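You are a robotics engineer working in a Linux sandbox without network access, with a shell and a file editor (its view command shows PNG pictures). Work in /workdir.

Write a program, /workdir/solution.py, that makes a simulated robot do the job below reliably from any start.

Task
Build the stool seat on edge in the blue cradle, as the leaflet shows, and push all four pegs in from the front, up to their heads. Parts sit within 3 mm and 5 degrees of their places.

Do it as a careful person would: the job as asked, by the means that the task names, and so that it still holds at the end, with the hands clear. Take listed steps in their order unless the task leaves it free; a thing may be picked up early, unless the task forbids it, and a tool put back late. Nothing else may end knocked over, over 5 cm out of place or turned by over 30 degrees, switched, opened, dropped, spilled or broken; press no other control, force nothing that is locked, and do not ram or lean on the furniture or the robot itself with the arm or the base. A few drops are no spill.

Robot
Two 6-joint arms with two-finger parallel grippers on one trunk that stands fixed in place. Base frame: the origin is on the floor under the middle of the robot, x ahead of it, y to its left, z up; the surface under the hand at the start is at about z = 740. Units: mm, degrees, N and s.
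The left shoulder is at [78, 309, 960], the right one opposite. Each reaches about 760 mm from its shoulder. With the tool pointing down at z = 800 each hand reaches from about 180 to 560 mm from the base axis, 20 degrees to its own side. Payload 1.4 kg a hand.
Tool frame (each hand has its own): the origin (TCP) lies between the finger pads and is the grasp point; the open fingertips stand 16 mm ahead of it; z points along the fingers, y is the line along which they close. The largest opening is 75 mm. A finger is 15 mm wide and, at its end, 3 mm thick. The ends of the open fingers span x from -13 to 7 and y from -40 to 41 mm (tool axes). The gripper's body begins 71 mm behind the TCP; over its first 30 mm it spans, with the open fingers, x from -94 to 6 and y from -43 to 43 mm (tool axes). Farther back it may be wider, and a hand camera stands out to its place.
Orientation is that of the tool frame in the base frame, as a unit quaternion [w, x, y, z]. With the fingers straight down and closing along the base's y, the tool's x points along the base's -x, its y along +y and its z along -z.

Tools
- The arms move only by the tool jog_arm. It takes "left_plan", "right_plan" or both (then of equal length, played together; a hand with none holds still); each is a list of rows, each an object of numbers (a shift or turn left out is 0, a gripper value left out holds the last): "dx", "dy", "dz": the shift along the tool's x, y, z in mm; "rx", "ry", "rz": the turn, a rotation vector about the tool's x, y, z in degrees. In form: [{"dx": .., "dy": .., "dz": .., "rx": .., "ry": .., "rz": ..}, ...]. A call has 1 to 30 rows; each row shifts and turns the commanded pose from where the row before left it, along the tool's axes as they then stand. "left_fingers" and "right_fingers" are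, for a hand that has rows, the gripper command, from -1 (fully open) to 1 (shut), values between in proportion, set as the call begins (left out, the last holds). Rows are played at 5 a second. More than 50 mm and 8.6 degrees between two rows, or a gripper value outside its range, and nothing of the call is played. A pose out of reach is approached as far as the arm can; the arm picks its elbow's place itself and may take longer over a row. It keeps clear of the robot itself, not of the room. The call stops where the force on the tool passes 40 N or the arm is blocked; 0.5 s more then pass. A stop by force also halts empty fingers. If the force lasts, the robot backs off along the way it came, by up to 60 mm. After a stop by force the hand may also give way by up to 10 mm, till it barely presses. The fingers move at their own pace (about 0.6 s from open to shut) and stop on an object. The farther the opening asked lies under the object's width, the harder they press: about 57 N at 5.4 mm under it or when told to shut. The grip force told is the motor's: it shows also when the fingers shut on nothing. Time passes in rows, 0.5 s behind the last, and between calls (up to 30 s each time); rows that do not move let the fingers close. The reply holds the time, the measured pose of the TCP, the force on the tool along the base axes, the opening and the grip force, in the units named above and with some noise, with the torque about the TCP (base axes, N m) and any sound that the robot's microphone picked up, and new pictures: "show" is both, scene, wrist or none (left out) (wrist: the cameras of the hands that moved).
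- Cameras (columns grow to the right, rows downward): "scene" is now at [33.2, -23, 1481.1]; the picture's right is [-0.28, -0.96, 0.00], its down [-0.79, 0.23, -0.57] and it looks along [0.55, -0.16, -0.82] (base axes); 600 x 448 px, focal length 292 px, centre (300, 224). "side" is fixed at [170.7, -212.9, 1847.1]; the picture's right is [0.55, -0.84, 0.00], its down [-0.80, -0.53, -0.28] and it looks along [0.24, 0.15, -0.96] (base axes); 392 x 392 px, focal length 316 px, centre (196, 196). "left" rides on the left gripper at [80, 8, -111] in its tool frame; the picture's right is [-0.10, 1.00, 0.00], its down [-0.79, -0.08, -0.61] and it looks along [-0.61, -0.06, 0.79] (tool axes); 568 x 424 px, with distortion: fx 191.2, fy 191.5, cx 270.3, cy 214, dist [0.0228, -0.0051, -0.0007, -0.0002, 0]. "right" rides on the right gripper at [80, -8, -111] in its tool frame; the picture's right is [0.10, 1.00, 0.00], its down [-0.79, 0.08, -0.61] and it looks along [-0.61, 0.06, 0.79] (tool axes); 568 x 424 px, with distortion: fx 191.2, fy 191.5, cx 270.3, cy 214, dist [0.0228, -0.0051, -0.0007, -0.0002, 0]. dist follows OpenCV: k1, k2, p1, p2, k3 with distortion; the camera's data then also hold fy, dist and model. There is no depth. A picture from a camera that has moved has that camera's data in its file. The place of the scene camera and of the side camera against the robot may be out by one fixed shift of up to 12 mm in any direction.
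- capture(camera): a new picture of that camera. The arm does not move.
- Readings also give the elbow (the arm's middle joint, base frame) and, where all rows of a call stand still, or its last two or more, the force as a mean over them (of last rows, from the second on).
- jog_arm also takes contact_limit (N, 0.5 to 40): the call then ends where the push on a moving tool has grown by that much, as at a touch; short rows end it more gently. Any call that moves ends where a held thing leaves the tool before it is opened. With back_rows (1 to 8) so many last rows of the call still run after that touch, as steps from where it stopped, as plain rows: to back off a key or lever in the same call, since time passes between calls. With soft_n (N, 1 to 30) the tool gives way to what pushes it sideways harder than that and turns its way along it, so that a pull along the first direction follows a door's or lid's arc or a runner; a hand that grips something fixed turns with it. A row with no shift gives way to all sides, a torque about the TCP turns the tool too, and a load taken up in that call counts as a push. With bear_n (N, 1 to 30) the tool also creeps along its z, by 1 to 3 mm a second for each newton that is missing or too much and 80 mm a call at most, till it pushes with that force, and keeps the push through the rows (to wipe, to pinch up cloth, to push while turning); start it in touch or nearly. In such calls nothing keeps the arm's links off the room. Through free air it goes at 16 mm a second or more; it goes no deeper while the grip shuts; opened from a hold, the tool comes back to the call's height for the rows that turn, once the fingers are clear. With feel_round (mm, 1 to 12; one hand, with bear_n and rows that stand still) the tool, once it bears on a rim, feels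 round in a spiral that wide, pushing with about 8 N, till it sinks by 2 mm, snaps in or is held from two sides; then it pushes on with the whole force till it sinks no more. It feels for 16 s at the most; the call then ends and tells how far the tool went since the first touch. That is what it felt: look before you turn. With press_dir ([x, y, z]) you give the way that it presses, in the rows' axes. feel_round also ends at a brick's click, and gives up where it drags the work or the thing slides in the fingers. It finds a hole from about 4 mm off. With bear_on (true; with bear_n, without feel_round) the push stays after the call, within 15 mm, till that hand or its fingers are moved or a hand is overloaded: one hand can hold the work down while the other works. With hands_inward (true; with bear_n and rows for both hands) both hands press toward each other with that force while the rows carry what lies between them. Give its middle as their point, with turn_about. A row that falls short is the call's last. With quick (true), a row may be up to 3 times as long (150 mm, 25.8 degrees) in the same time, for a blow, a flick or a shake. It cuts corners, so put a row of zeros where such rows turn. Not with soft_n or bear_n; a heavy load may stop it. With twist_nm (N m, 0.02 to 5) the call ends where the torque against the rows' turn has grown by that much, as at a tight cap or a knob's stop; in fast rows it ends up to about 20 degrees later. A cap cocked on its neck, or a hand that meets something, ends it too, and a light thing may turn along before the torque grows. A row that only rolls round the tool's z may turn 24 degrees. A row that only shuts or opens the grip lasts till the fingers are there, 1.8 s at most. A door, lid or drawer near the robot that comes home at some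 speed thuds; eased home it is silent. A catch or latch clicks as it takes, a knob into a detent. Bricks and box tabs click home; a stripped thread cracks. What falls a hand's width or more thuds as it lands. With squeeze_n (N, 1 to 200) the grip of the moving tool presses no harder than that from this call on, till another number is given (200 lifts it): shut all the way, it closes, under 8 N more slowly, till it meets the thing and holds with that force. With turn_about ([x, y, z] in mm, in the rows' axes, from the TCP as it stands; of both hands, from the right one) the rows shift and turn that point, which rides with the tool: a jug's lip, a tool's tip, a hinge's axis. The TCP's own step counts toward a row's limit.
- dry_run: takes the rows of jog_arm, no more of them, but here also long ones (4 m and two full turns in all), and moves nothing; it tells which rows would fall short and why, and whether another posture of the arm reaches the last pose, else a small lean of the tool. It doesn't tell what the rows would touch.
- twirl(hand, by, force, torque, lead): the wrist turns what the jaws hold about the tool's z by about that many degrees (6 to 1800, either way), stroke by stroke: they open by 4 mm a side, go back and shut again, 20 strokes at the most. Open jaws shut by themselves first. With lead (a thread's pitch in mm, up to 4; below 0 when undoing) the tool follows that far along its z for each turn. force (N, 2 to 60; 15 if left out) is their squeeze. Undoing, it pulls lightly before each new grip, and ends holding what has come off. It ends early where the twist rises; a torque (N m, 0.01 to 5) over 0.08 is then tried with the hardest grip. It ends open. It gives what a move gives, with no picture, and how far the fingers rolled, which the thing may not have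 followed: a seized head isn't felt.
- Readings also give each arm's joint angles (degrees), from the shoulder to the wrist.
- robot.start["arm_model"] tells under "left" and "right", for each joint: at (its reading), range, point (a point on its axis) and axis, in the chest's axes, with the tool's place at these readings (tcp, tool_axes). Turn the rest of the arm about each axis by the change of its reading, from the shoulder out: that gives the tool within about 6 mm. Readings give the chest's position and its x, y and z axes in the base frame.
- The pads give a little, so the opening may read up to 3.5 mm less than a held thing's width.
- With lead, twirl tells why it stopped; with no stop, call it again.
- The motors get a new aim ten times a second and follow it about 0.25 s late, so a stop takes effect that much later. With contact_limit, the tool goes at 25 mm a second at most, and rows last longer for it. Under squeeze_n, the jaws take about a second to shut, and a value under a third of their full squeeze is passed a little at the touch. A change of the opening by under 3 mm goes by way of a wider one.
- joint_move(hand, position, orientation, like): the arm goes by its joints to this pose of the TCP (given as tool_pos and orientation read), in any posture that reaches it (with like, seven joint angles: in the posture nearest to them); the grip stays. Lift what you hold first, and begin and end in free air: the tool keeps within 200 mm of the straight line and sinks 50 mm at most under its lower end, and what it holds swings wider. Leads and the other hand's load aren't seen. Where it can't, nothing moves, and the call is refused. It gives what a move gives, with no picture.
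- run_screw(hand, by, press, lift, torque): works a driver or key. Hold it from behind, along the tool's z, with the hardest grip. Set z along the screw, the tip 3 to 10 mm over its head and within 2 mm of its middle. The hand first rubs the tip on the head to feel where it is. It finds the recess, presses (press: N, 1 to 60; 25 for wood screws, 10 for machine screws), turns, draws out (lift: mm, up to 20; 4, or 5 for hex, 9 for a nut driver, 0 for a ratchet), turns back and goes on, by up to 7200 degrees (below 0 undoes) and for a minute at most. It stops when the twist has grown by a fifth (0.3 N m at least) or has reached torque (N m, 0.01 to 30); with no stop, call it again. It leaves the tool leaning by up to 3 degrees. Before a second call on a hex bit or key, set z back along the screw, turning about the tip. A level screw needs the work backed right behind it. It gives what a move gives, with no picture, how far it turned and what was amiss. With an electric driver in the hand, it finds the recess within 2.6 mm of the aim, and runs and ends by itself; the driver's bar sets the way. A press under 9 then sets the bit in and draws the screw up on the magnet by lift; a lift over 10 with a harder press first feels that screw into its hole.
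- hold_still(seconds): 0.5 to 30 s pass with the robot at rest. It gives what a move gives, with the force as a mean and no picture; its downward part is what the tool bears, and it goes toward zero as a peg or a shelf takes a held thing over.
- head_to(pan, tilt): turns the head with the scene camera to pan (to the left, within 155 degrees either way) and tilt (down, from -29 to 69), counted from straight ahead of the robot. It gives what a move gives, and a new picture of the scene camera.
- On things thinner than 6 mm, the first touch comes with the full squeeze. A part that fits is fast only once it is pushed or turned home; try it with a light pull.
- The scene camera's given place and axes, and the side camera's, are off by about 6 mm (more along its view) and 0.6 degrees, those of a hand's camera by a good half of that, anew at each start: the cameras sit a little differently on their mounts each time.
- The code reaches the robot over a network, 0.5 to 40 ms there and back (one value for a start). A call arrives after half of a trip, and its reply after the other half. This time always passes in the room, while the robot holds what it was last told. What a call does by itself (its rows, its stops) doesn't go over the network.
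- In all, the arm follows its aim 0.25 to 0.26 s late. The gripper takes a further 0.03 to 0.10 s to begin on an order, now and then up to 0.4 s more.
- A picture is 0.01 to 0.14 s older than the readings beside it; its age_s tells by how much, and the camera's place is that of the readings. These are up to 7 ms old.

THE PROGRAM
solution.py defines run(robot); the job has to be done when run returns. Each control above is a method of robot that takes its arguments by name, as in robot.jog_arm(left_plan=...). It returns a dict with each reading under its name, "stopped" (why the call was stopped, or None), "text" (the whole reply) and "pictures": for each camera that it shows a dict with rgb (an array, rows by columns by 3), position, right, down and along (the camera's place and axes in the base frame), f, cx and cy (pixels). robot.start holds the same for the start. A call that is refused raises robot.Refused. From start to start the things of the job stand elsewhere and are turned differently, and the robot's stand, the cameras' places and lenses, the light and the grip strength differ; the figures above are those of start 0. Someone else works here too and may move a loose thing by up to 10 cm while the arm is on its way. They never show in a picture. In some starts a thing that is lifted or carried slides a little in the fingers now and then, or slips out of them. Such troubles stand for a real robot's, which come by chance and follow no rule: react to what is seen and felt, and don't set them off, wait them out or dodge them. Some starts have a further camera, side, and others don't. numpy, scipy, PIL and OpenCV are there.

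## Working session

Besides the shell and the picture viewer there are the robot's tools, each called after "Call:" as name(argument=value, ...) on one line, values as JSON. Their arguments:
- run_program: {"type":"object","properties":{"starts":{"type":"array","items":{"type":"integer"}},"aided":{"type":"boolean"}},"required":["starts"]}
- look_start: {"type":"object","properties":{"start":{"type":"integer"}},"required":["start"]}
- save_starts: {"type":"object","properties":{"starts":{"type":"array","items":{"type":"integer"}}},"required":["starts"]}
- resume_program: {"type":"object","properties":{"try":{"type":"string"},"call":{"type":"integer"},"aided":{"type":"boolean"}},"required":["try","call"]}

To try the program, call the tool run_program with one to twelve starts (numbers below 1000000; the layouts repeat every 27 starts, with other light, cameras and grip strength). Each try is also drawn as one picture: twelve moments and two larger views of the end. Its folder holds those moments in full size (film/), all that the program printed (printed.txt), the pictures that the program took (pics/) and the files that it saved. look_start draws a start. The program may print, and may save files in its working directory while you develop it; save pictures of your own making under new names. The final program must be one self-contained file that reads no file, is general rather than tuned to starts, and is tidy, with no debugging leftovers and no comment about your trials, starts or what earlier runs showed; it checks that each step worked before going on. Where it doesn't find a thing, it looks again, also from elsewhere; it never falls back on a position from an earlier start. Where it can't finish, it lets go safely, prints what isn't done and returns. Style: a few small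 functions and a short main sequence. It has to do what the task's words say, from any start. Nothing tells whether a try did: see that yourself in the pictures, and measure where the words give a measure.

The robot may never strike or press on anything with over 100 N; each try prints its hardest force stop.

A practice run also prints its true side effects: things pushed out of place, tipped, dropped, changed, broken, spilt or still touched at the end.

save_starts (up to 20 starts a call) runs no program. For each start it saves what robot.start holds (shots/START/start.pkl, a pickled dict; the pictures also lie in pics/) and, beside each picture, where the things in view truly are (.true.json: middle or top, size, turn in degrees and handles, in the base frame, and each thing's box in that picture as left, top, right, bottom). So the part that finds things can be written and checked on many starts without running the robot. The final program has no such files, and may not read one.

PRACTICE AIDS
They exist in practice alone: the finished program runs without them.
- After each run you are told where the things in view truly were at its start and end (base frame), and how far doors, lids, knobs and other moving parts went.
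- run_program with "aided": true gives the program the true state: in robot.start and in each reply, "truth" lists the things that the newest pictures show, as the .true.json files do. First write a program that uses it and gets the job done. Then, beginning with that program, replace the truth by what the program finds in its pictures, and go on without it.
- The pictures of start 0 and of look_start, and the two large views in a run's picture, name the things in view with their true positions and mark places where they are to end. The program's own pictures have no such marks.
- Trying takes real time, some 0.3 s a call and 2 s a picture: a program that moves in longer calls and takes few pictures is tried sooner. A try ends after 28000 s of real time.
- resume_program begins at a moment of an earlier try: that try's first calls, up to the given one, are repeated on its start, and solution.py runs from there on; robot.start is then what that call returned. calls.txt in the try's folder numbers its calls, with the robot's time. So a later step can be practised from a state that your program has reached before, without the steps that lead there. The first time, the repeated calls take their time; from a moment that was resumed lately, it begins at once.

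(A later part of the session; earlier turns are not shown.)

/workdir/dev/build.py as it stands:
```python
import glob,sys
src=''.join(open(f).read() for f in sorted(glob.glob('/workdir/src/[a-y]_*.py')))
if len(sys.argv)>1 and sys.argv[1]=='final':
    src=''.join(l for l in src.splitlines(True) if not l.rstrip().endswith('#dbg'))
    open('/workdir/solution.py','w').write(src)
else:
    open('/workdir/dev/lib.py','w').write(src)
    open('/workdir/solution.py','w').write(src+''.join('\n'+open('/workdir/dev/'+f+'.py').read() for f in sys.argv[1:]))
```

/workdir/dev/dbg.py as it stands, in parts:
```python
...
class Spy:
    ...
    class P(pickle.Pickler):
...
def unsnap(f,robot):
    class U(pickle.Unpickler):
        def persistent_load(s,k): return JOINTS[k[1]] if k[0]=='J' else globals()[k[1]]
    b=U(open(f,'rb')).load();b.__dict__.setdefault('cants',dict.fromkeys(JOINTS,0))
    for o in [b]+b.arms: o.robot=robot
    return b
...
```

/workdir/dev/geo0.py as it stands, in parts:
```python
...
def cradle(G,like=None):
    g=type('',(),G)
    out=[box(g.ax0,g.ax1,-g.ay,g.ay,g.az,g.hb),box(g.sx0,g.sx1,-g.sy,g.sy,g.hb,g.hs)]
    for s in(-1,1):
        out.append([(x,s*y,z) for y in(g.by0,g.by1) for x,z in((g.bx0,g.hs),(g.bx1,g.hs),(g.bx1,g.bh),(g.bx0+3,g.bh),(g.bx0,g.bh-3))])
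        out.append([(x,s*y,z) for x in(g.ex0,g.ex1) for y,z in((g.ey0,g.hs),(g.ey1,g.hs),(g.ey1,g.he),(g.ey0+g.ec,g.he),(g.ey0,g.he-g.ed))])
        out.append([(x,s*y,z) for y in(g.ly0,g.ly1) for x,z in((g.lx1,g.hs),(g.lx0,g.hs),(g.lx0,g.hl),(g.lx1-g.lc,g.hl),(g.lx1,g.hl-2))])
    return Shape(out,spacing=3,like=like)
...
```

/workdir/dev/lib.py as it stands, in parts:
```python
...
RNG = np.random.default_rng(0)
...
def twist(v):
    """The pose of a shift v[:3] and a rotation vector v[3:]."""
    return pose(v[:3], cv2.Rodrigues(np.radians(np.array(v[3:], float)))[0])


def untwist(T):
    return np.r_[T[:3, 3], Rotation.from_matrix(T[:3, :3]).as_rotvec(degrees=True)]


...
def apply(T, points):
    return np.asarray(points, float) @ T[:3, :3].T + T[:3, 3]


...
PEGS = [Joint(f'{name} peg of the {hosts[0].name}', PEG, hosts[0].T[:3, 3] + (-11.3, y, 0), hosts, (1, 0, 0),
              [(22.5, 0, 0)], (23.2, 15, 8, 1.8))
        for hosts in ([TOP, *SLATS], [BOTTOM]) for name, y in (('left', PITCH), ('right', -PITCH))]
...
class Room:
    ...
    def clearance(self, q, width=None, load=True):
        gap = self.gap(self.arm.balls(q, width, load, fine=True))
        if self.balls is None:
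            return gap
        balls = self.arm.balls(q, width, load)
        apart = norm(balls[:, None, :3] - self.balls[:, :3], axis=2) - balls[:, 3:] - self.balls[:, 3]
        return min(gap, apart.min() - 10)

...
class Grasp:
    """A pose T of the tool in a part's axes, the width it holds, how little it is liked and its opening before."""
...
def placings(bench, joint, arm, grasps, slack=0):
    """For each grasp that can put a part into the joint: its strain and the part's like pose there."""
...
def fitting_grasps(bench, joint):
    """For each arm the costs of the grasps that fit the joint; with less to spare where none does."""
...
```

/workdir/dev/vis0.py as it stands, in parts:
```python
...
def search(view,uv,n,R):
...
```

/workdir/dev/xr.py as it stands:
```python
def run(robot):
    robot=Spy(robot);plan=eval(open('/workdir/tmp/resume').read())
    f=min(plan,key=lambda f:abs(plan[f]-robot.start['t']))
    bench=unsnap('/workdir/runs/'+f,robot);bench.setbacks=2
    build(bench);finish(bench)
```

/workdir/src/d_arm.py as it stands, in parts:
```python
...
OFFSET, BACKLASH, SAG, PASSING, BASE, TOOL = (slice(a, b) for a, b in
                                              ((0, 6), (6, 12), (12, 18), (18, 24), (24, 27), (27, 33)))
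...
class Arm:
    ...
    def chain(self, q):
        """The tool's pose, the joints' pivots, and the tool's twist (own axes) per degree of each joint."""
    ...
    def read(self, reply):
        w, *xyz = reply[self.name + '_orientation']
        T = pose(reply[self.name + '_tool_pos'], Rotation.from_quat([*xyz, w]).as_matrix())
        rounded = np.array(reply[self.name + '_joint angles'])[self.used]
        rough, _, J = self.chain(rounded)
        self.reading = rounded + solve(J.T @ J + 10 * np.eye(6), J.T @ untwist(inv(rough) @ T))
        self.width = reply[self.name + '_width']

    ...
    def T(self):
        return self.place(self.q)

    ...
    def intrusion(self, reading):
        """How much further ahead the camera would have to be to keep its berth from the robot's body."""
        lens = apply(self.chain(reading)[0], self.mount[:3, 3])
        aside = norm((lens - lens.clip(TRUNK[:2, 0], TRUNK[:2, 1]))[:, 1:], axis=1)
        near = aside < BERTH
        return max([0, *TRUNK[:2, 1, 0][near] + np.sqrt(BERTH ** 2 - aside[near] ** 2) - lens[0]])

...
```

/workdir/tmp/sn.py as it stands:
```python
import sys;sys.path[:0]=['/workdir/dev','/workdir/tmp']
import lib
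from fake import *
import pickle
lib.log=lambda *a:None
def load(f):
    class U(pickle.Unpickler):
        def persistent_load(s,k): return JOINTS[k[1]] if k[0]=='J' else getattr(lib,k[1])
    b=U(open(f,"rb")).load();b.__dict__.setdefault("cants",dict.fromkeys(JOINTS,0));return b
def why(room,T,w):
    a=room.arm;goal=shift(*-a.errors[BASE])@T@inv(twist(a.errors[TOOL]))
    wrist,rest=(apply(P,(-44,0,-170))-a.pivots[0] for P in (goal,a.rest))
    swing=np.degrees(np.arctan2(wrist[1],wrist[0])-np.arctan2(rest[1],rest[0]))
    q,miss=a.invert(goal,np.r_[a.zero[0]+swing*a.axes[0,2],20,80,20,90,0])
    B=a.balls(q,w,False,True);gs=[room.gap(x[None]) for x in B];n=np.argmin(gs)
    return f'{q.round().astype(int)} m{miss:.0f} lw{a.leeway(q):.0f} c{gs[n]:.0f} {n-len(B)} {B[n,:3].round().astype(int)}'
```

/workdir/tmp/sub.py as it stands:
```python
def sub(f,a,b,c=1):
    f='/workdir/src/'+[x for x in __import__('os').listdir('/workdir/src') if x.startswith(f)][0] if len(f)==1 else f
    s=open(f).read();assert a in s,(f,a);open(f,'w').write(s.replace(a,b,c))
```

```bash
cd /workdir && PYTHONPATH=tmp python3 - <<'E'
from sub import sub
sub('g','''        gap = -1 if q is None or room.arm.intrusion(q - room.arm.errors[OFFSET]) else room.clearance(q, width, load=False)
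        if gap < 0:
''','''        gap = -1 if q is None else room.clearance(q, width, load=False)
        if gap < 0 or room.arm.intrusion(q - room.arm.errors[OFFSET]) > room.slack:
''')
sub('e','''        self.arm, self.cradle = arm, bench.cradle.T
''','''        self.arm, self.cradle, self.slack = arm, bench.cradle.T, slack
''')
E
export OMP_NUM_THREADS=1 OPENBLAS_NUM_THREADS=1; python3 dev/build.py dbg && cat dev/fake.py && cat > tmp/l4.py <<'E'
from sn import *
for f in ['056_start138/snap_358','056_start111/snap_391','050_start57/snap_368','050_start3/snap_422','050_start84/snap_493']:
    b=load(f'/workdir/runs/{f}.pkl');print(f)
    for j in (PEGS[1],PEGS[3]):
        bu=dict(b.built);b.built={k:v for k,v in bu.items() if k is not j}
        fit=fitting_grasps(b,j)
        for a in b.arms:
            for g in fit[a]:
                if g.gape not in(40,48):continue
                ok=[bool(placings(b,j,a,[Grasp(g.T@twist(RNG.normal(size=6)*[1.5,0,1.5,0,1.5,0]),14,0)],4)) for _ in range(20)]
                print('  ',j.name,a.name,untwist(g.T).round().astype(int),round(fit[a][g],1),np.mean(ok))
        b.built=bu
E
(cd tmp && python3 l4.py && python3 plan.py 3 3 3 3)
```

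```text
import sys,pickle,time; sys.path[:0]=['/workdir/dev','/workdir/tmp']
from lib import *
from truth import things
np.set_printoptions(suppress=True,precision=1,linewidth=200)
CR={8:(507,-20),9:(557,-70),10:(557,-70),11:(507,30),15:(507,80),16:(507,-70),17:(507,-20),18:(507,-20),19:(507,-70),21:(507,80),22:(507,30),26:(507,80)}
def true_parts(s):
    out=[];cr=None
    for t in things(s):
        k=t['name'].split()[-1];T=shift(*t['centre'])@turn(z=t['yaw']+90)
        if k=='cradle': cr=shift(0,0,-30)@T
        if k=='rail': out.append(Part(RAIL,T@turn(y=90*(t['tilt']>45))))
        if k=='slat': out.append(Part(SLAT,T))
        if k=='peg': out.append(Part(PEG,T))
    return Part(CRADLE,cr if cr is not None else shift(*CR[s],740)),out
def fake(s):
    class R: start=pickle.load(open(f'/workdir/shots/{s}/start.pkl','rb'))
    b=Bench(R);b.cradle,b.loose=true_parts(s);b.sockets=[Part(SOCKET,p.T) for p in b.loose if p.shape is SLAT]
    return b
056_start138/snap_358
   right peg of the top rail right [-20   0  13   0 155   0] 4.7 1.0
   right peg of the bottom rail left [-22   0   8   0 116   0] 12.2 0.7
056_start111/snap_391
   right peg of the top rail right [-20   0  13   0 155   0] 4.5 1.0
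   right peg of the bottom rail left [-22   0   8   0 116   0] 15.5 0.8
050_start57/snap_368
   right peg of the top rail right [-20   0  13   0 155   0] 4.7 1.0
   right peg of the bottom rail left [-22   0   8   0 118   0] 14.3 0.4
   right peg of the bottom rail left [-22   0   8   0 116   0] 11.5 0.9
050_start3/snap_422
   right peg of the top rail right [-20   0  13   0 155   0] 4.7 1.0
   right peg of the bottom rail left [-22   0   8   0 116   0] 12.5 0.65
050_start84/snap_493
   right peg of the top rail right [-20   0  13   0 155   0] 4.7 1.0
   right peg of the bottom rail left [-22   0   8   0 116   0] 12.0 0.8
3 25s R:r0+0 LR:l0+0 LR:l0+0 L:l0+2 R:r1+1 LR:r0+0 R:r0+2 LR:r0LAY L:r1>12+3 rrrrrrrrr
3 21s R:r0+0 LR:l0+0 LR:l0+0 L:l0+2 R:r1+1 LR:r0+0 R:r0+2 LR:r0LAY L:r1>12+3 rrrrrrrrr
3 26s R:r0+0 LR:l0+0 LR:l0+0 L:l0+2 R:r1+1 LR:r0+0 R:r0LAY LR:r0LAY L:r1>12+1 rrrrrrrrr
3 25s R:r0+0 LR:l0+0 LR:l0+0 L:l0+2 R:r1+1 LR:r0+0 R:r0LAY LR:r0LAY L:r1>12+1 rrrrrrrrr
```

```bash
cd /workdir && grep "SNAP" runs/056_start100/fits.txt | tail -2; for p in "138 358" "111 391"; do set -- $p; grep "^  call $2 " runs/056_start$1/fits.txt; done; n=$(grep SNAP runs/056_start100/fits.txt | tail -1 | cut -d' ' -f3); grep "^  call $n " runs/056_start100/fits.txt; tail -3 runs/056_start100/calls.txt | cut -c1-150
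```

```text
SNAP call 382
SNAP call 413
  call 358 jog_arm t=995.2  [] w=75.1,0.3 
  call 391 jog_arm t=1004.3  [] w=74.9,0.0 
  call 413 jog_arm t=991.0  [] w=74.8,30.7 
427 1040.8 s jog_arm
428 1041.6 s jog_arm
429 1047.0 s jog_arm
```

```bash
cd /workdir && echo "{'056_start138/snap_358.pkl':995.2,'056_start111/snap_391.pkl':1004.3,'056_start100/snap_413.pkl':991.0}" > tmp/resume && sed -i 's/bench.setbacks=2/bench.setbacks=0/' dev/xr.py && python3 dev/build.py dbg xr
```

```text
(no output)
```

Call:
resume_program(try="056_start100", call=413, aided=true)

```text
start 100: the program ran to its end; ended at 1258 s after 69 calls; force stops 0; side effects: none; picture: runs/057_start100/film.png
truly, at the start (base frame, mm): seat slat middle [383.0, 252.0, 859.0], turned -84.0 degrees; seat slat middle [463.0, 260.0, 859.0], turned -84.0 degrees; seat slat middle [542.0, 268.0, 859.0], turned -84.0 degrees; mortised rail middle [375.0, -211.0, 763.0], turned 73.0 degrees; square peg middle [424.0, 146.0, 756.0], turned -84.0 degrees; square peg middle [442.0, -274.0, 756.0], turned -96.0 degrees; mortised rail middle [451.0, -494.0, 760.0], turned -37.0 degrees; square peg middle [524.0, 156.0, 756.0], turned -84.0 degrees; square peg middle [542.0, -283.0, 756.0], turned -96.0 degrees; seat cradle middle [507.0, -70.0, 770.0], turned -90.0 degrees; parts board middle [467.0, 215.0, 759.0], turned -84.0 degrees; parts board middle [485.0, -343.0, 744.0], turned -96.0 degrees
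truly, at the end (base frame, mm): seat slat middle [507.0, 2.0, 884.0], turned -90.0 degrees; seat slat middle [507.0, -70.0, 884.0], turned -90.0 degrees; seat slat middle [508.0, -142.0, 884.0], turned -90.0 degrees; mortised rail middle [507.0, -70.0, 979.0], turned 90.0 degrees; square peg middle [496.0, 3.0, 979.0], turned -90.0 degrees; square peg middle [496.0, -142.0, 789.0], turned -90.0 degrees; mortised rail middle [507.0, -70.0, 789.0], turned 90.0 degrees; square peg middle [495.0, 2.0, 789.0], turned -90.0 degrees; square peg middle [496.0, -141.0, 979.0], turned -90.0 degrees; parts board middle [485.0, -343.0, 744.0], turned -96.0 degrees; parts board middle [467.0, 215.0, 759.0], turned -84.0 degrees
rpbr 0.1; review 6.4 0.9 -0.2 0.4; last check: a peg has come loose
lptr -0.0; review -1.0 1.4 0.4 2.0; last check: a peg has come loose
rpbr 0.3; review -0.3 1.6 0.4 0.4; The seat is built and all four pegs are home.
```

Call:
resume_program(try="056_start138", call=358, aided=true)

```text
start 138: the program ran to its end; ended at 1134 s after 54 calls; force stops 0; side effects: none; picture: runs/058_start138/film.png
truly, at the start (base frame, mm): seat slat middle [512.0, -15.0, 859.0], turned -135.0 degrees; seat slat middle [569.0, -72.0, 859.0], turned -135.0 degrees; seat slat middle [625.0, -128.0, 859.0], turned -135.0 degrees; mortised rail middle [116.0, -720.0, 755.0], turned -52.0 degrees; square peg middle [456.0, -114.0, 756.0], turned -135.0 degrees; square peg middle [199.0, -451.0, 756.0], turned -133.0 degrees; mortised rail middle [355.0, -548.0, 764.0], turned -120.0 degrees; square peg middle [527.0, -185.0, 756.0], turned -135.0 degrees; square peg middle [272.0, -518.0, 756.0], turned -133.0 degrees; seat cradle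 middle [380.0, -337.0, 770.0], turned -135.0 degrees; parts board middle [191.0, -532.0, 744.0], turned -133.0 degrees; seat leaflet middle [585.0, -542.0, 873.0], turned -135.0 degrees
truly, at the end (base frame, mm): seat slat middle [432.0, -287.0, 884.0], turned -135.0 degrees; seat slat middle [381.0, -337.0, 884.0], turned -135.0 degrees; seat slat middle [330.0, -388.0, 884.0], turned -135.0 degrees; mortised rail middle [381.0, -337.0, 789.0], turned 45.0 degrees; square peg middle [321.0, -380.0, 979.0], turned -135.0 degrees; square peg middle [485.0, -155.0, 756.0], turned 118.0 degrees; mortised rail middle [381.0, -337.0, 979.0], turned 45.0 degrees; square peg middle [424.0, -278.0, 979.0], turned -135.0 degrees; square peg middle [424.0, -278.0, 789.0], turned -135.0 degrees; parts board middle [190.0, -533.0, 744.0], turned -133.0 degrees; seat cradle middle [380.0, -337.0, 770.0], turned -135.0 degrees; seat leaflet middle [585.0, -542.0, 873.0], turned -135.0 degrees
right peg of the bottom rail: the left arm stopped: out of reach
right peg of the bottom rail: the left arm stopped: out of reach
right peg of the bottom rail: the left arm stopped: out of reach
right peg of the bottom rail: the left arm stopped: out of reach
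right peg of the bottom rail: the left arm stopped: out of reach
right peg of the bottom rail: the left arm stopped: out of reach
Not done: right peg of the bottom rail.
```

```bash
cd /workdir && grep -v "^  call\|^[0-9]* part" runs/058_start138/fits.txt | cut -c1-260 | sed -n 1,90p
```

```text
## right peg of the bottom rail None
SNAP call 0
pick 22.1 right [ 198.52 -450.19  756.67] [  17.     0.    14.5   -0.  -150.    -0. ]
     l e=[ 0.11 -0.   -0.18  0.1  -0.1  -0.13] side=[-1 -1  1  1  1 -1] run=[80.9 63.7 37.6 75.  13.1 59.6] -> [ 0.7 -0.3  0.7]
     r e=[ 0.1   0.11 -0.57  0.37 -0.17  0.29] side=[ 1  1 -1 -1 -1 -1] run=[ 6.3 35.2  8.6  1.6 54.6  9.4] -> [ 2.1 -0.5  1.1]
1 fixed q0.64 w682 [-2.3 -0.9 -0.4  0.   0.3  0.1]
sight True 0.8 [ 197.53 -450.6   756.88] [0.33 0.3  2.8  1.12 1.11 0.9 ]
     r e=[ 0.08 -0.17 -0.04  0.34  0.02 -0.12] side=[ 1  1  1 -1  1 -1] run=[0.3 7.1 2.1 8.8 0.9 1.3] -> [-0.2  0.4  1.6]
2 fixed q0.63 w638 [ 0.2  0.4 -0.8 -0.   0.2  0. ]
sight True 0.81 [ 197.63 -450.79  756.85] [0.26 0.27 2.73 1.15 1.15 0.58]
     r e=[ 0.07 -0.33  0.18 -0.23 -0.05  0.11] side=[ 1  1  1 -1  1 -1] run=[0.8 6.5 0.8 6.4 0.8 0.8] -> [ 0.9 -0.1  0.5]
3 fixed q0.57 w577 [ 1.  -0.2 -0.8  0.   0.2  0.1]
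sight True 0.85 [ 197.58 -450.65  756.71] [0.18 0.21 2.53 1.15 1.16 0.41]
miss [-1.2  0.7 -0.2  0.  -0.5  0.1]
     r e=[ 0.4   0.61 -0.35  0.26  0.19 -0.  ] side=[ 1 -1 -1  1  1 -1] run=[0.  6.9 0.4 7.3 0.  0. ] -> [ 0.5  0.9 -1.2]
4 fixed q0.62 w692 [ 0.2  0.6  0.2  0.1  0.2 -0. ]
4 held q0.74 w42 [-0.6 -0.2 -0.8 -0.   0.3  0.4]
picked [ 0.5 -0.2 -1.  -0.   0.7  0.4]
effort inf 12.8
     r e=[-0.08  0.47 -0.58  0.22  0.09  0.02] side=[ 1  1  1 -1 -1  1] run=[ 82.3  13.5   6.2  63.4  28.9 101.5] -> [ 2.4  0.4 -0.7]
5 fixed q0.00 w0 [0. 0. 0. 0. 0. 0.]
5 SLID q0.79 w32 [ 1.4  0.4  1.6 -0.3 -3.1  0.5]
     l e=[-0.21  0.22 -0.11 -0.32 -0.1  -0.08] side=[ 1 -1  1 -1 -1  1] run=[38.8  0.8 24.4 70.8 67.5 22.7] -> [ 1.7  1.2 -0.1]
6 fixed q0.73 w402 [-4.6  2.5 -3.2 -0.3 -0.4 -0.4]
sight True 0.55 [ 434.31   93.84 1007.54] [2.25 3.99 1.01 1.51 1.34 2.12]
     l e=[ 0.03  0.19 -0.41  0.49 -0.18 -0.5 ] side=[ 1  1  1 -1  1  1] run=[ 6.1  3.7  0.8 13.4  5.9 10.6] -> [ 0.5 -0.3  0.3]
7 fixed q0.71 w404 [-1.8 -0.  -0.3  0.1 -0.1 -0.1]
sight False 0.0 [ 434.31   93.84 1007.54] [2.25 3.99 1.01 1.51 1.34 2.12]
miss [ 0.8  0.4  0.3 -0.   0.2  0.3]
     r e=[-0.11 -0.16 -0.4   0.15 -0.37 -0.25] side=[-1 -1  1  1 -1 -1] run=[3.4 9.  5.4 4.7 2.8 2.2] -> [ 0.3 -0.   3.9]
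8 fixed q0.70 w412 [-0.2  0.3  0.1  0.   0.   0. ]
8 held q0.41 w26 [ 2.1  0.1  1.7 -0.7  0.9  0.1]
taken [-1.4 -0.  -1.  -0.  -0.2 -0. ]
     r e=[-0.02  0.51 -0.36  0.39 -0.1  -0.06] side=[ 1  1  1  1  1 -1] run=[ 12.8  13.5   9.5  70.3  30.3 109.8] -> [ 0.2  0.  -0.6]
effort 3.2 None
     l e=[ 0.06 -0.03  0.45 -0.39  0.18  0.25] side=[ 1  1 -1 -1  1  1] run=[70.6 65.2 64.4  2.7 90.6 13.7] -> [-0.6  0.8 -1.5]
     r e=[ 0.48 -0.55  0.3  -1.04 -0.14  0.57] side=[-1 -1  1 -1 -1 -1] run=[41.6  1.2 38.2 25.6 45.7 41.8] -> [ 2.4 -1.4  0.4]
9 fixed q0.67 w798 [ 1.2 -2.8 -3.3 -0.4 -0.   0.4]
9 near q0.68 w133 [ 0.6 -1.3 -1.8 -0.  -0.   0.1]
10 fixed q0.59 w452 [-1.9  0.5 -0.4 -0.1  0.1 -0. ]
10 near q0.61 w57 [-0.2  0.   0.1  0.  -0.  -0.2]
9 SLID q0.76 w18 [ 2.9  0.7  3.   0.3 -1.2  0. ]
     l [-38.8   3.4  -5.   -1.2  -1.3  -0.3] [38.8  4.5] sway [-1.8 -1.3  0.3 -0. ]
10 held q0.19 w19 [-0.8 -0.   0.8  0.  -0.2 -0. ]
     r [-38.8   3.4  -5.   -1.2  -1.3  -0.3] [38.8  4.5] sway [ 0.   0.1 -0.  -0.1]
t: 1091.2
left_tool_pos: [280.2, -341.4, 801.4]
left_orientation: [0.497, 0.323, 0.779, -0.205]
left_ft_force: [1.0, -1.6, -0.7]
left_torque: [-0.08, -0.03, -0.07]
left_width: 12.7
left_gripper_force: 50.3
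left_joint angles: [77.0, 69.8, 0.0, 58.4, -9.5, 118.7, 14.6]
left_elbow: [121.7, 35.7, 1051.1]
left hand out of reach, approached as far as the arm can: row 1 (row 1: the arm would meet the robot's body; short by 12.0 mm and 1.0 degrees)
right_tool_pos: [184.3, -474.9, 876.6]
right_orientation: [0.365, 0.094, 0.91, 0.173]
right_ft_force: [1.1, -4.0, 0.5]
right_torque: [0.15, 0.12, -0.04]
right_width: 74.9
right_gripper_force: 0.0
right_joint angles: [-80.1, 2.6, 0.0, 133.3, 54.4, 43.2, -72.8]
right_elbow: [67.6, -328.7, 1227.0]
left joints allow a turn about the tool's z of: [50.0, 0.0]
chest position: [-0.0, -0.0, 960.0]
chest axes: [[1.0, 0.0, 0.0], [0.0, 1.0, 0.0], [0.0, 0.0, 1.0]]
head pan, tilt: [-36.7, 44.5] [ 75.97  74.81  48.05  -1.02 117.78  13.25] [ 76.99  69.8   58.4   -9.5  118.7   14.61]
!! t else insert)(bench, joint)
    ~~~~~~~~~~~~~~~~~~~~~~~~~~~~~~~~~~~~~~~~~~~~~~~~^^^^^^^^^^^^^^
  File "solution.py", line 1550, in insert
    line_up(bench, joint, arm, eyes)
    ~~~~~~~^^^^^^^^^^^^^^^^^^^^^^^^^
  File "solution.py", line 1493, in line_up
    arm.settle(short_of(bench, joint, arm, joint.depth + 7), bench.way(joint))
    ~~~~~~~~~~^^^^^^^^^^^^^^^^^^^^^^^^^^^^^^^^^^^^^^^^^^^^^^^^^^^^^^^^^^^^^^^^
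  File "solution.py", line 621, in settle
    self.follow([*start[:-1], run_up[0], *run_up, *onward], free=not beyond)
    ~~~~~~~~~~~^^^^^^^^^^^^^^^^^^^^^^^^^^^^^^^^^^^^^^^^^^^^^^^^^^^^^^^^^^^^^
  File "solution.py", line 576, in follow
    self.play(aims + aims[-1:])
    ~~~~~~~~~^^^^^^^^^^^^^^^^^^
  File "solution.py", line 562, in play
    raise Setback(f"the {self.name} arm stopped: {reply['stopped'] or 'out of reach'}")
<run_path>.Setback: the left arm stopped: out of reach

t: 1093.3
left_tool_pos: [280.1, -341.5, 801.6]
left_orientation: [0.497, 0.323, 0.778, -0.206]
left_ft_force: [1.7, -3.7, 0.2]
left_torque: [-0.09, -0.07, -0.07]
```

```bash
cd /workdir && grep "out of reach,\|^head pan\|^left_tool_pos\|^left_elbow\|, in \|^##\|^effort\|^lay" runs/058_start138/fits.txt | cut -c1-220 | sed -n 1,70p; grep -n "^  call" runs/058_start138/fits.txt | sed -n 22,34p; ls runs/058_start138
```

```text
## right peg of the bottom rail None
effort inf 12.8
effort 3.2 None
  call 34 jog_arm t=1091.2  ['left hand out of reach, approached as far as the arm can'] w=12.7,74.9 
left_tool_pos: [280.2, -341.4, 801.4]
left_elbow: [121.7, 35.7, 1051.1]
left hand out of reach, approached as far as the arm can: row 1 (row 1: the arm would meet the robot's body; short by 12.0 mm and 1.0 degrees)
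head pan, tilt: [-36.7, 44.5] [ 75.97  74.81  48.05  -1.02 117.78  13.25] [ 76.99  69.8   58.4   -9.5  118.7   14.61]
  File "solution.py", line 1550, in insert
  File "solution.py", line 1493, in line_up
  File "solution.py", line 621, in settle
  File "solution.py", line 576, in follow
  File "solution.py", line 562, in play
  call 36 jog_arm t=1093.3  ['left hand out of reach, approached as far as the arm can'] w=12.7,74.9 
left_tool_pos: [280.1, -341.5, 801.6]
left_elbow: [121.7, 35.7, 1051.1]
left hand out of reach, approached as far as the arm can: row 1 (row 1: the arm would meet the robot's body; short by 27.0 mm and 4.0 degrees)
head pan, tilt: [-36.7, 44.5] [ 77.15  61.65  71.81 -17.73 119.14  15.55] [ 77.    69.76  58.42  -9.49 118.69  14.7 ]
## right peg of the bottom rail None
effort 4.5 None
  call 38 jog_arm t=1097.4  ['left hand out of reach, approached as far as the arm can'] w=12.7,74.9 
left_tool_pos: [279.9, -341.6, 802.2]
left_elbow: [118.1, 39.3, 1053.8]
left hand out of reach, approached as far as the arm can: row 1 (row 1: the arm would meet the robot's body; short by 38.0 mm and 2.0 degrees)
head pan, tilt: [-36.7, 44.5] [ 77.4   67.25  54.99  -4.72 119.74  15.4 ] [ 77.01  69.72  58.42  -9.49 118.7   14.7 ]
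  File "solution.py", line 1663, in build
  File "solution.py", line 1543, in insert
  File "solution.py", line 853, in travel
  File "solution.py", line 576, in follow
  File "solution.py", line 562, in play
## right peg of the bottom rail None
effort 4.5 None
  call 40 jog_arm t=1100.0  ['left hand out of reach, approached as far as the arm can'] w=12.7,74.9 
left_tool_pos: [279.8, -341.6, 802.4]
left_elbow: [118.1, 39.3, 1053.8]
left hand out of reach, approached as far as the arm can: row 1 (row 1: the arm would meet the robot's body; short by 38.0 mm and 2.0 degrees)
head pan, tilt: [-36.7, 44.5] [ 77.4   67.25  54.99  -4.72 119.74  15.4 ] [ 77.02  69.69  58.4   -9.4  118.7   14.7 ]
  File "solution.py", line 1663, in build
  File "solution.py", line 1543, in insert
  File "solution.py", line 853, in travel
  File "solution.py", line 576, in follow
  File "solution.py", line 562, in play
## right peg of the bottom rail None
effort 4.5 None
  call 42 jog_arm t=1102.7  ['left hand out of reach, approached as far as the arm can'] w=12.7,74.9 
left_tool_pos: [279.7, -341.7, 802.8]
left_elbow: [118.1, 39.3, 1053.8]
left hand out of reach, approached as far as the arm can: row 1 (row 1: the arm would meet the robot's body; short by 38.0 mm and 2.0 degrees)
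head pan, tilt: [-36.7, 44.5] [ 77.4   67.25  54.99  -4.72 119.74  15.4 ] [ 77.03  69.66  58.39  -9.4  118.71  14.7 ]
  File "solution.py", line 1663, in build
  File "solution.py", line 1543, in insert
  File "solution.py", line 853, in travel
  File "solution.py", line 576, in follow
  File "solution.py", line 562, in play
## right peg of the bottom rail None
effort 4.5 None
  call 44 jog_arm t=1105.2  ['left hand out of reach, approached as far as the arm can'] w=12.7,74.9 
left_tool_pos: [279.6, -341.8, 803.0]
left_elbow: [118.1, 39.3, 1053.8]
left hand out of reach, approached as far as the arm can: row 1 (row 1: the arm would meet the robot's body; short by 37.0 mm and 2.0 degrees)
head pan, tilt: [-36.7, 44.5] [ 77.4   67.25  54.99  -4.72 119.74  15.4 ] [ 77.05  69.62  58.41  -9.4  118.71  14.7 ]
  File "solution.py", line 1663, in build
  File "solution.py", line 1543, in insert
  File "solution.py", line 853, in travel
  File "solution.py", line 576, in follow
  File "solution.py", line 562, in play
## right peg of the bottom rail None
effort 4.5 None
  call 46 jog_arm t=1107.8  ['left hand out of reach, approached as far as the arm can'] w=12.7,74.9 
left_tool_pos: [279.5, -341.8, 803.3]
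56:  call 22 jog_arm t=1061.3  [] w=12.7,5.1 
57:  call 23 jog_arm t=1062.3  [] w=12.7,5.1 
58:  call 24 jog_arm t=1063.8  [] w=12.7,34.8 
59:  call 25 jog_arm t=1067.4  [] w=12.7,34.8 
61:  call 26 jog_arm t=1068.1  [] w=12.7,34.8 
65:  call 27 jog_arm t=1075.2  [] w=12.7,34.8 
66:  call 28 jog_arm t=1076.8  [] w=12.7,34.8 
69:  call 29 jog_arm t=1082.1  [] w=12.7,34.8 
71:  call 30 jog_arm t=1083.7  [] w=12.7,74.9 
72:  call 31 jog_arm t=1087.6  [] w=12.7,74.9 
74:  call 32 jog_arm t=1088.3  [] w=12.7,74.9 
77:  call 33 jog_arm t=1089.7  [] w=12.7,74.9 
84:  call 34 jog_arm t=1091.2  ['left hand out of reach, approached as far as the arm can'] w=12.7,74.9 
calls.txt
film
film.png
fits.txt
joints.pkl
ov
pics
printed.txt
snap_0.pkl
snap_36.pkl
snap_39.pkl
snap_41.pkl
snap_43.pkl
snap_45.pkl
solution.py
views.pkl
```

```bash
cd /workdir && export OMP_NUM_THREADS=1 OPENBLAS_NUM_THREADS=1 && cat > tmp/l5.py <<'E'
from sn import *
def recs(f):
    f=open(f,'rb')
    while True:
        try: yield pickle.load(f)
        except EOFError: return
b=load('/workdir/runs/058_start138/snap_36.pkl');a=b.arms[0]
def show(r,t=''):
    T,p,_=a.chain(np.array(r,float));print(t,np.round(r,1),'elbow',p[2].round(),'w',p[3].round(),p[4].round(),p[5].round(),'motor',apply(T,(-44,0,-120)).round(),'lens',apply(T,a.mount[:3,3]).round(),'palm',apply(T,(-94,-45,-86)).round(),apply(T,(-94,45,-86)).round(),'tcp',T[:3,3].round())
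show([77,69.8,58.4,-9.5,118.7,14.6],'stuck')
show([77.4,67.25,54.99,-4.72,119.74,15.4],'aim')
print(a.errors[OFFSET],a.errors[BASE])
for run in ('058_start138','055_start57'):
    print(run)
    for r in recs(f'/workdir/runs/{run}/joints.pkl'):
        if r['arm']=='left' and r['q'][0]>60 and r['T'][2,3]<880:
            show(r['q'],'q')
b=load('/workdir/runs/050_start57/snap_368.pkl');print(b.arms[0].errors[OFFSET],b.arms[0].errors[BASE])
for r in recs('/workdir/runs/055_start57/views.pkl'):
    if r.get('arm')=='left' and r['what']=='fixed' and r['reading'][0]>60: show(r['reading'],'rd');show(r['aim'],'aim')
E
cd tmp && python3 l5.py; grep -n "body" /workdir/runs/05[1-5]*/fits.txt | cut -c1-200 | head -20
```

```text
stuck [ 77.   69.8  58.4  -9.5 118.7  14.6] elbow [ 120.   39. 1051.] w [ 172. -185.  947.] [ 191. -266.  946.] [ 209. -271.  897.] motor [ 216. -278.  892.] lens [ 196. -242.  774.] palm [ 221. -346.  923.] [ 285. -283.  923.] tcp [ 280. -341.  801.]
aim [ 77.4  67.2  55.   -4.7 119.7  15.4] elbow [ 117.   43. 1062.] w [ 170. -191.  982.] [ 188. -272.  983.] [ 207. -277.  934.] motor [ 214. -284.  929.] lens [ 194. -252.  810.] palm [ 220. -352.  962.] [ 283. -288.  961.] tcp [ 279. -350.  841.]
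[0.7 0.4 0.1 0.4 0.2 1.9] [7.  6.3 8.8]
058_start138
q [ 77.9  71.3  58.6  -9.5 119.2  16.2] elbow [ 116.   36. 1045.] w [ 164. -186.  934.] [ 181. -267.  930.] [ 199. -270.  881.] motor [ 207. -277.  876.] lens [ 184. -240.  759.] palm [ 212. -346.  906.] [ 276. -283.  905.] tcp [ 269. -340.  783.]
055_start57
q [ 77.3  69.6  60.7 -10.9 118.6  15.8] elbow [ 119.   39. 1052.] w [ 169. -181.  939.] [ 187. -263.  937.] [ 205. -266.  888.] motor [ 213. -274.  883.] lens [ 190. -238.  765.] palm [ 218. -342.  914.] [ 282. -278.  913.] tcp [ 275. -337.  792.]
q [ 76.5  73.5  52.   -5.3 117.7  15.4] elbow [ 124.   34. 1035.] w [ 179. -193.  942.] [ 198. -275.  939.] [ 216. -278.  889.] motor [ 223. -285.  884.] lens [ 200. -247.  767.] palm [ 228. -354.  914.] [ 292. -291.  913.] tcp [ 284. -348.  791.]
q [ 75.7  76.9  45.7  -3.3 117.   14.4] elbow [ 128.   31. 1020.] w [ 188. -200.  939.] [ 208. -281.  937.] [ 226. -285.  887.] motor [ 233. -292.  882.] lens [ 211. -255.  765.] palm [ 238. -361.  913.] [ 302. -298.  912.] tcp [ 295. -356.  790.]
q [ 75.3  79.5  40.5  -1.1 116.8  14.7] elbow [ 131.   30. 1008.] w [ 193. -205.  937.] [ 214. -286.  936.] [ 232. -290.  886.] motor [ 239. -297.  882.] lens [ 216. -261.  764.] palm [ 244. -365.  913.] [ 308. -302.  912.] tcp [ 301. -361.  790.]
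q [ 76.3  68.1  65.9 -14.4 118.3  15.5] elbow [ 123.   43. 1059.] w [ 174. -169.  932.] [ 194. -251.  929.] [ 212. -254.  880.] motor [ 219. -261.  875.] lens [ 196. -224.  757.] palm [ 225. -330.  905.] [ 288. -265.  905.] tcp [ 282. -324.  783.]
q [ 72.5  67.   69.2 -16.8  96.9   4.1] elbow [ 139.   49. 1063.] w [ 203. -154.  928.] [ 228. -234.  926.] [ 236. -243.  875.] motor [ 240. -252.  869.] lens [ 228. -204.  755.] palm [ 222. -320.  897.] [ 304. -281.  896.] tcp [ 275. -328.  773.]
q [70.9 74.7 52.2 -7.8 94.5  3.4] elbow [ 150.   40. 1030.] w [ 226. -179.  931.] [ 253. -258.  929.] [ 260. -268.  878.] motor [ 264. -277.  872.] lens [ 252. -229.  757.] palm [ 246. -344.  900.] [ 327. -307.  899.] tcp [ 297. -353.  775.]
q [ 72.5  66.7  69.3 -16.8  96.4   4.7] elbow [ 139.   50. 1065.] w [ 203. -154.  930.] [ 228. -234.  928.] [ 236. -243.  877.] motor [ 240. -252.  871.] lens [ 227. -205.  756.] palm [ 223. -320.  899.] [ 304. -281.  898.] tcp [ 274. -328.  775.]
q [71.  75.2 51.  -6.4 94.6  3.2] elbow [ 149.   40. 1028.] w [ 225. -181.  932.] [ 252. -260.  929.] [ 259. -270.  877.] motor [ 263. -278.  872.] lens [ 251. -229.  757.] palm [ 244. -346.  899.] [ 326. -309.  898.] tcp [ 296. -354.  774.]
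q [ 72.8  66.6  69.3 -16.1  96.4   4.3] elbow [ 138.   49. 1065.] w [ 201. -155.  931.] [ 226. -235.  928.] [ 233. -244.  877.] motor [ 237. -253.  871.] lens [ 225. -204.  757.] palm [ 219. -321.  898.] [ 301. -283.  897.] tcp [ 271. -328.  774.]
[-0.2  1.3 -2.2  0.5  0.   2.8] [-18.2   3.8   6.6]
rd [ 77.2  68.8  60.3 -11.2 118.1  12.9] elbow [ 119.   41. 1056.] w [ 170. -182.  948.] [ 188. -264.  948.] [ 207. -269.  899.] motor [ 214. -276.  894.] lens [ 197. -239.  776.] palm [ 216. -345.  925.] [ 281. -283.  927.] tcp [ 278. -341.  805.]
aim [ 77.5  70.3  59.  -12.3 119.2  12. ] elbow [ 118.   38. 1049.] w [ 167. -184.  940.] [ 185. -266.  942.] [ 204. -272.  893.] motor [ 212. -279.  888.] lens [ 197. -243.  770.] palm [ 214. -348.  919.] [ 279. -286.  922.] tcp [ 278. -344.  800.]
rd [ 76.3  72.6  51.4  -5.9 117.5  12.8] elbow [ 125.   36. 1039.] w [ 181. -194.  951.] [ 201. -275.  951.] [ 219. -280.  902.] motor [ 226. -287.  897.] lens [ 208. -250.  779.] palm [ 229. -356.  928.] [ 294. -294.  929.] tcp [ 290. -352.  807.]
aim [ 75.7  74.3  50.2  -4.8 116.5  11.8] elbow [ 128.   34. 1031.] w [ 186. -194.  942.] [ 207. -275.  940.] [ 224. -279.  890.] motor [ 231. -286.  885.] lens [ 213. -245.  768.] palm [ 233. -356.  913.] [ 299. -295.  916.] tcp [ 294. -348.  792.]
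rd [ 75.8  76.   45.   -3.3 117.4  12.1] elbow [ 128.   32. 1024.] w [ 187. -201.  949.] [ 208. -282.  950.] [ 226. -288.  900.] motor [ 233. -295.  896.] lens [ 216. -257.  778.] palm [ 236. -364.  926.] [ 301. -301.  928.] tcp [ 298. -359.  806.]
aim [ 75.2  78.   43.1  -1.8 116.5  11.5] elbow [ 131.   31. 1015.] w [ 192. -202.  939.] [ 214. -283.  938.] [ 231. -287.  888.] motor [ 238. -294.  883.] lens [ 221. -253.  766.] palm [ 241. -364.  911.] [ 306. -302.  915.] tcp [ 302. -356.  791.]
rd [ 75.4  78.6  39.8  -1.1 117.2  12.6] elbow [ 130.   30. 1012.] w [ 192. -206.  948.] [ 213. -287.  950.] [ 231. -292.  900.] motor [ 238. -300.  896.] lens [ 221. -264.  777.] palm [ 242. -368.  927.] [ 306. -305.  928.] tcp [ 303. -364.  806.]
aim [ 74.9  80.6  38.    0.2 116.1  13.6] elbow [ 133.   29. 1003.] w [ 196. -206.  938.] [ 218. -287.  937.] [ 235. -292.  887.] motor [ 242. -299.  882.] lens [ 222. -261.  765.] palm [ 247. -368.  913.] [ 311. -305.  913.] tcp [ 305. -362.  791.]
rd [ 72.6  65.9  68.4 -16.8  97.    1.7] elbow [ 138.   51. 1068.] w [ 203. -156.  940.] [ 228. -236.  941.] [ 236. -247.  889.] motor [ 241. -256.  884.] lens [ 235. -209.  768.] palm [ 221. -323.  912.] [ 303. -286.  914.] tcp [ 279. -333.  790.]
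aim [ 72.   63.3  69.5 -18.3  95.9   0.9] elbow [ 139.   57. 1079.] w [ 207. -153.  956.] [ 233. -233.  962.] [ 242. -246.  911.] motor [ 246. -256.  907.] lens [ 243. -214.  789.] palm [ 225. -321.  937.] [ 307. -285.  940.] tcp [ 285. -338.  817.]
/workdir/runs/052_start57/fits.txt:94:left hand out of reach, approached as far as the arm can: row 1 (row 1: the arm would meet the robot's body; short by 26.0 mm and 1.0 degrees)
/workdir/runs/052_start57/fits.txt:136:left hand out of reach, approached as far as the arm can: row 1 (row 1: the arm would meet the robot's body; short by 26.0 mm and 3.0 degrees)
/workdir/runs/052_start57/fits.txt:178:left hand out of reach, approached as far as the arm can: row 1 (row 1: the arm would meet the robot's body; short by 15.0 mm and 2.0 degrees)
/workdir/runs/052_start57/fits.txt:220:left hand out of reach, approached as far as the arm can: row 1 (row 1: the arm would meet the robot's body; short by 28.0 mm and 4.0 degrees)
/workdir/runs/052_start57/fits.txt:248:left hand out of reach, approached as far as the arm can: row 1 (row 1: the arm would meet the robot's body; short by 22.0 mm and 3.0 degrees)
/workdir/runs/052_start57/fits.txt:284:left hand out of reach, approached as far as the arm can: row 1 (row 1: the arm would meet the robot's body; short by 5.0 mm and 1.0 degrees)
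/workdir/runs/052_start57/fits.txt:326:left hand out of reach, approached as far as the arm can: row 1 (row 1: the arm would meet the robot's body; short by 31.0 mm and 4.0 degrees)
/workdir/runs/052_start57/fits.txt:354:left hand out of reach, approached as far as the arm can: row 1 (row 1: the arm would meet the robot's body; short by 23.0 mm and 3.0 degrees)
/workdir/runs/052_start57/fits.txt:390:left hand out of reach, approached as far as the arm can: row 2 (row 2: the arm would meet the robot's body; short by 7.0 mm and 2.0 degrees)
/workdir/runs/052_start57/fits.txt:432:left hand out of reach, approached as far as the arm can: row 1 (row 1: the arm would meet the robot's body; short by 29.0 mm and 4.0 degrees)
```

```bash
cd /workdir && ls -t dev | head -12; grep -l dry_run dev/*.py; cat $(grep -l dry_run $(ls -t dev/*.py) | head -1) | head -50; sed -n '30,36p' runs/058_start138/calls.txt; head -3 runs/058_start138/calls.txt; wc -l runs/058_start138/calls.txt
```

```text
lib.py
xr.py
x13.py
dbg.py
x12.py
x3.py
x11.py
x10.py
__pycache__
xs.py
x2.py
x1.py
dev/x12.py
dev/x13.py
dev/x2.py
dev/x3.py
import re
def run(robot):
    robot=Spy(robot);b=unsnap('/workdir/runs/052_start57/snap_35.pkl',robot);a,r=b.arms
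    for x in b.arms: x.read(robot.start);x.aim=x.reading.copy()
    a.held=None
    def rel(P): return [dict(zip(('dx','dy','dz','rx','ry','rz'),untwist(inv(x)@y).tolist())) for x,y in zip(P,P[1:])]
    T0=a.chain(a.reading)[0]
    def scan(first,step,show=False):
        P=[T0]+[shift(*np.add(first,np.multiply(step,k)))@T0 for k in range(29)]
        t=robot.dry_run(left_plan=rel(P))['text'];m=re.search(r'short: row (\d+)[^(]*\(row \d+: ([^;]*); short by ([\d.]+)',t)
        if show: print(t[:400])
        if not m: return 'free'
        k=int(m.group(1))-1
        return f'{k}:{np.add(first,np.multiply(step,k))}-{m.group(3)}'+('' if 'body' in m.group(2) else '?')
    print(T0[:3,3],a.chain(a.reading)[1][3:5].round(),a.mount[:3,3],apply(T0,a.mount[:3,3]))
    scan((0,0,0),(0,0,2),True)
    for q in (None,[-69,4,96,78,90,-30],[-69,-16.4,145.5,42,46,-60]):
        if q is not None: r.play([np.array(q,float)]*2)
        print(r.reading.round(),[scan(f,(0,0,2)) for f in ((0,0,0),(10,0,0),(20,0,0),(-10,0,0),(-30,0,0),(0,-20,0),(0,20,0))],[scan((20,0,z),(-2,0,0)) for z in (0,15,30,60,100)])
30 195.6 s jog_arm
31 196.4 s jog_arm
32 199.5 s jog_arm
33 200.2 s jog_arm
34 201.9 s jog_arm
35 205.3 s jog_arm
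36 206.0 s jog_arm
1 3.6 s jog_arm
2 6.8 s jog_arm
3 7.8 s head_to
412 runs/058_start138/calls.txt
```

```bash
cd /workdir && cat > dev/x14.py <<'E'
import re
def run(robot):
    robot=Spy(robot);b=unsnap('/workdir/runs/058_start138/snap_36.pkl',robot);a,r=b.arms
    f=open('/workdir/runs/058_start138/views.pkl','rb')
    while True:
        v=pickle.load(f)
        if v['n']==9: break
    q0=v['aim'];a.read(robot.start);print(q0,a.reading,v['reading'])
    def rel(P): return [dict(zip(('dx','dy','dz','rx','ry','rz'),untwist(inv(x)@y).tolist())) for x,y in zip(P,P[1:])]
    out=[]
    for n in range(150):
        d=RNG.normal(size=6)*[.25,.4,.6,.6,.6,.6]*(RNG.random(6)<.7)
        Q=[q0+k*d for k in range(30)]
        t=robot.dry_run(left_plan=rel([a.chain(q)[0] for q in Q]))['text'];m=re.search(r'short: row (\d+)[^(]*\(row \d+: ([^;]*); short by ([\d.]+)',t)
        if n<2: print(t[:300])
        out.append((Q,int(m.group(1)) if m else None,m and m.group(2)))
    pickle.dump(out,open('probe.pkl','wb'));print(sum(o[1] is not None for o in out))
E
python3 dev/build.py dbg x14
```

```text
(no output)
```

Call:
resume_program(try="058_start138", call=391, aided=true)

```text
start 138: the program ran to its end; ended at 1095 s after 150 calls; force stops 0; side effects: seat peg is still touched; picture: runs/059_start138/film.png
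truly, at the start (base frame, mm): seat slat middle [512.0, -15.0, 859.0], turned -135.0 degrees; seat slat middle [569.0, -72.0, 859.0], turned -135.0 degrees; seat slat middle [625.0, -128.0, 859.0], turned -135.0 degrees; mortised rail middle [116.0, -720.0, 755.0], turned -52.0 degrees; square peg middle [456.0, -114.0, 756.0], turned -135.0 degrees; square peg middle [199.0, -451.0, 756.0], turned -133.0 degrees; mortised rail middle [355.0, -548.0, 764.0], turned -120.0 degrees; square peg middle [527.0, -185.0, 756.0], turned -135.0 degrees; square peg middle [272.0, -518.0, 756.0], turned -133.0 degrees; seat cradle middle [380.0, -337.0, 770.0], turned -135.0 degrees; parts board middle [191.0, -532.0, 744.0], turned -133.0 degrees; seat leaflet middle [585.0, -542.0, 873.0], turned -135.0 degrees
truly, at the end (base frame, mm): seat slat middle [432.0, -287.0, 884.0], turned -135.0 degrees; seat slat middle [381.0, -337.0, 884.0], turned -135.0 degrees; seat slat middle [330.0, -388.0, 884.0], turned -135.0 degrees; mortised rail middle [381.0, -337.0, 789.0], turned 45.0 degrees; square peg middle [321.0, -380.0, 979.0], turned -135.0 degrees; square peg middle [302.0, -359.0, 785.0], turned -106.0 degrees; mortised rail middle [381.0, -337.0, 979.0], turned 45.0 degrees; square peg middle [424.0, -278.0, 979.0], turned -135.0 degrees; square peg middle [424.0, -278.0, 789.0], turned -135.0 degrees; seat cradle middle [380.0, -337.0, 770.0], turned -135.0 degrees; parts board middle [190.0, -533.0, 744.0], turned -133.0 degrees; seat leaflet middle [585.0, -542.0, 873.0], turned -135.0 degrees; parts board middle [535.0, -102.0, 759.0], turned -135.0 degrees
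[ 77.44  71.55  57.16 -11.33 119.36  15.47] [ 76.99  69.94  58.42 -10.1  118.59  14.61] [ 76.97  69.91  58.45 -10.07 118.52  14.59]
left hand would fall short: row 12, 13, 14, 15, 17, 18, 19, 20, 21, 22, 23, 24, 25, 26, 27, 28, 29 (row 12: the arm would meet the robot's body; short by 3.0 mm and 0.0 degrees; no clear posture reaches the last pose from here; it does with the tool turned by [3.0, 12.0, -9.0] degrees about the base
every row is in reach
73
```

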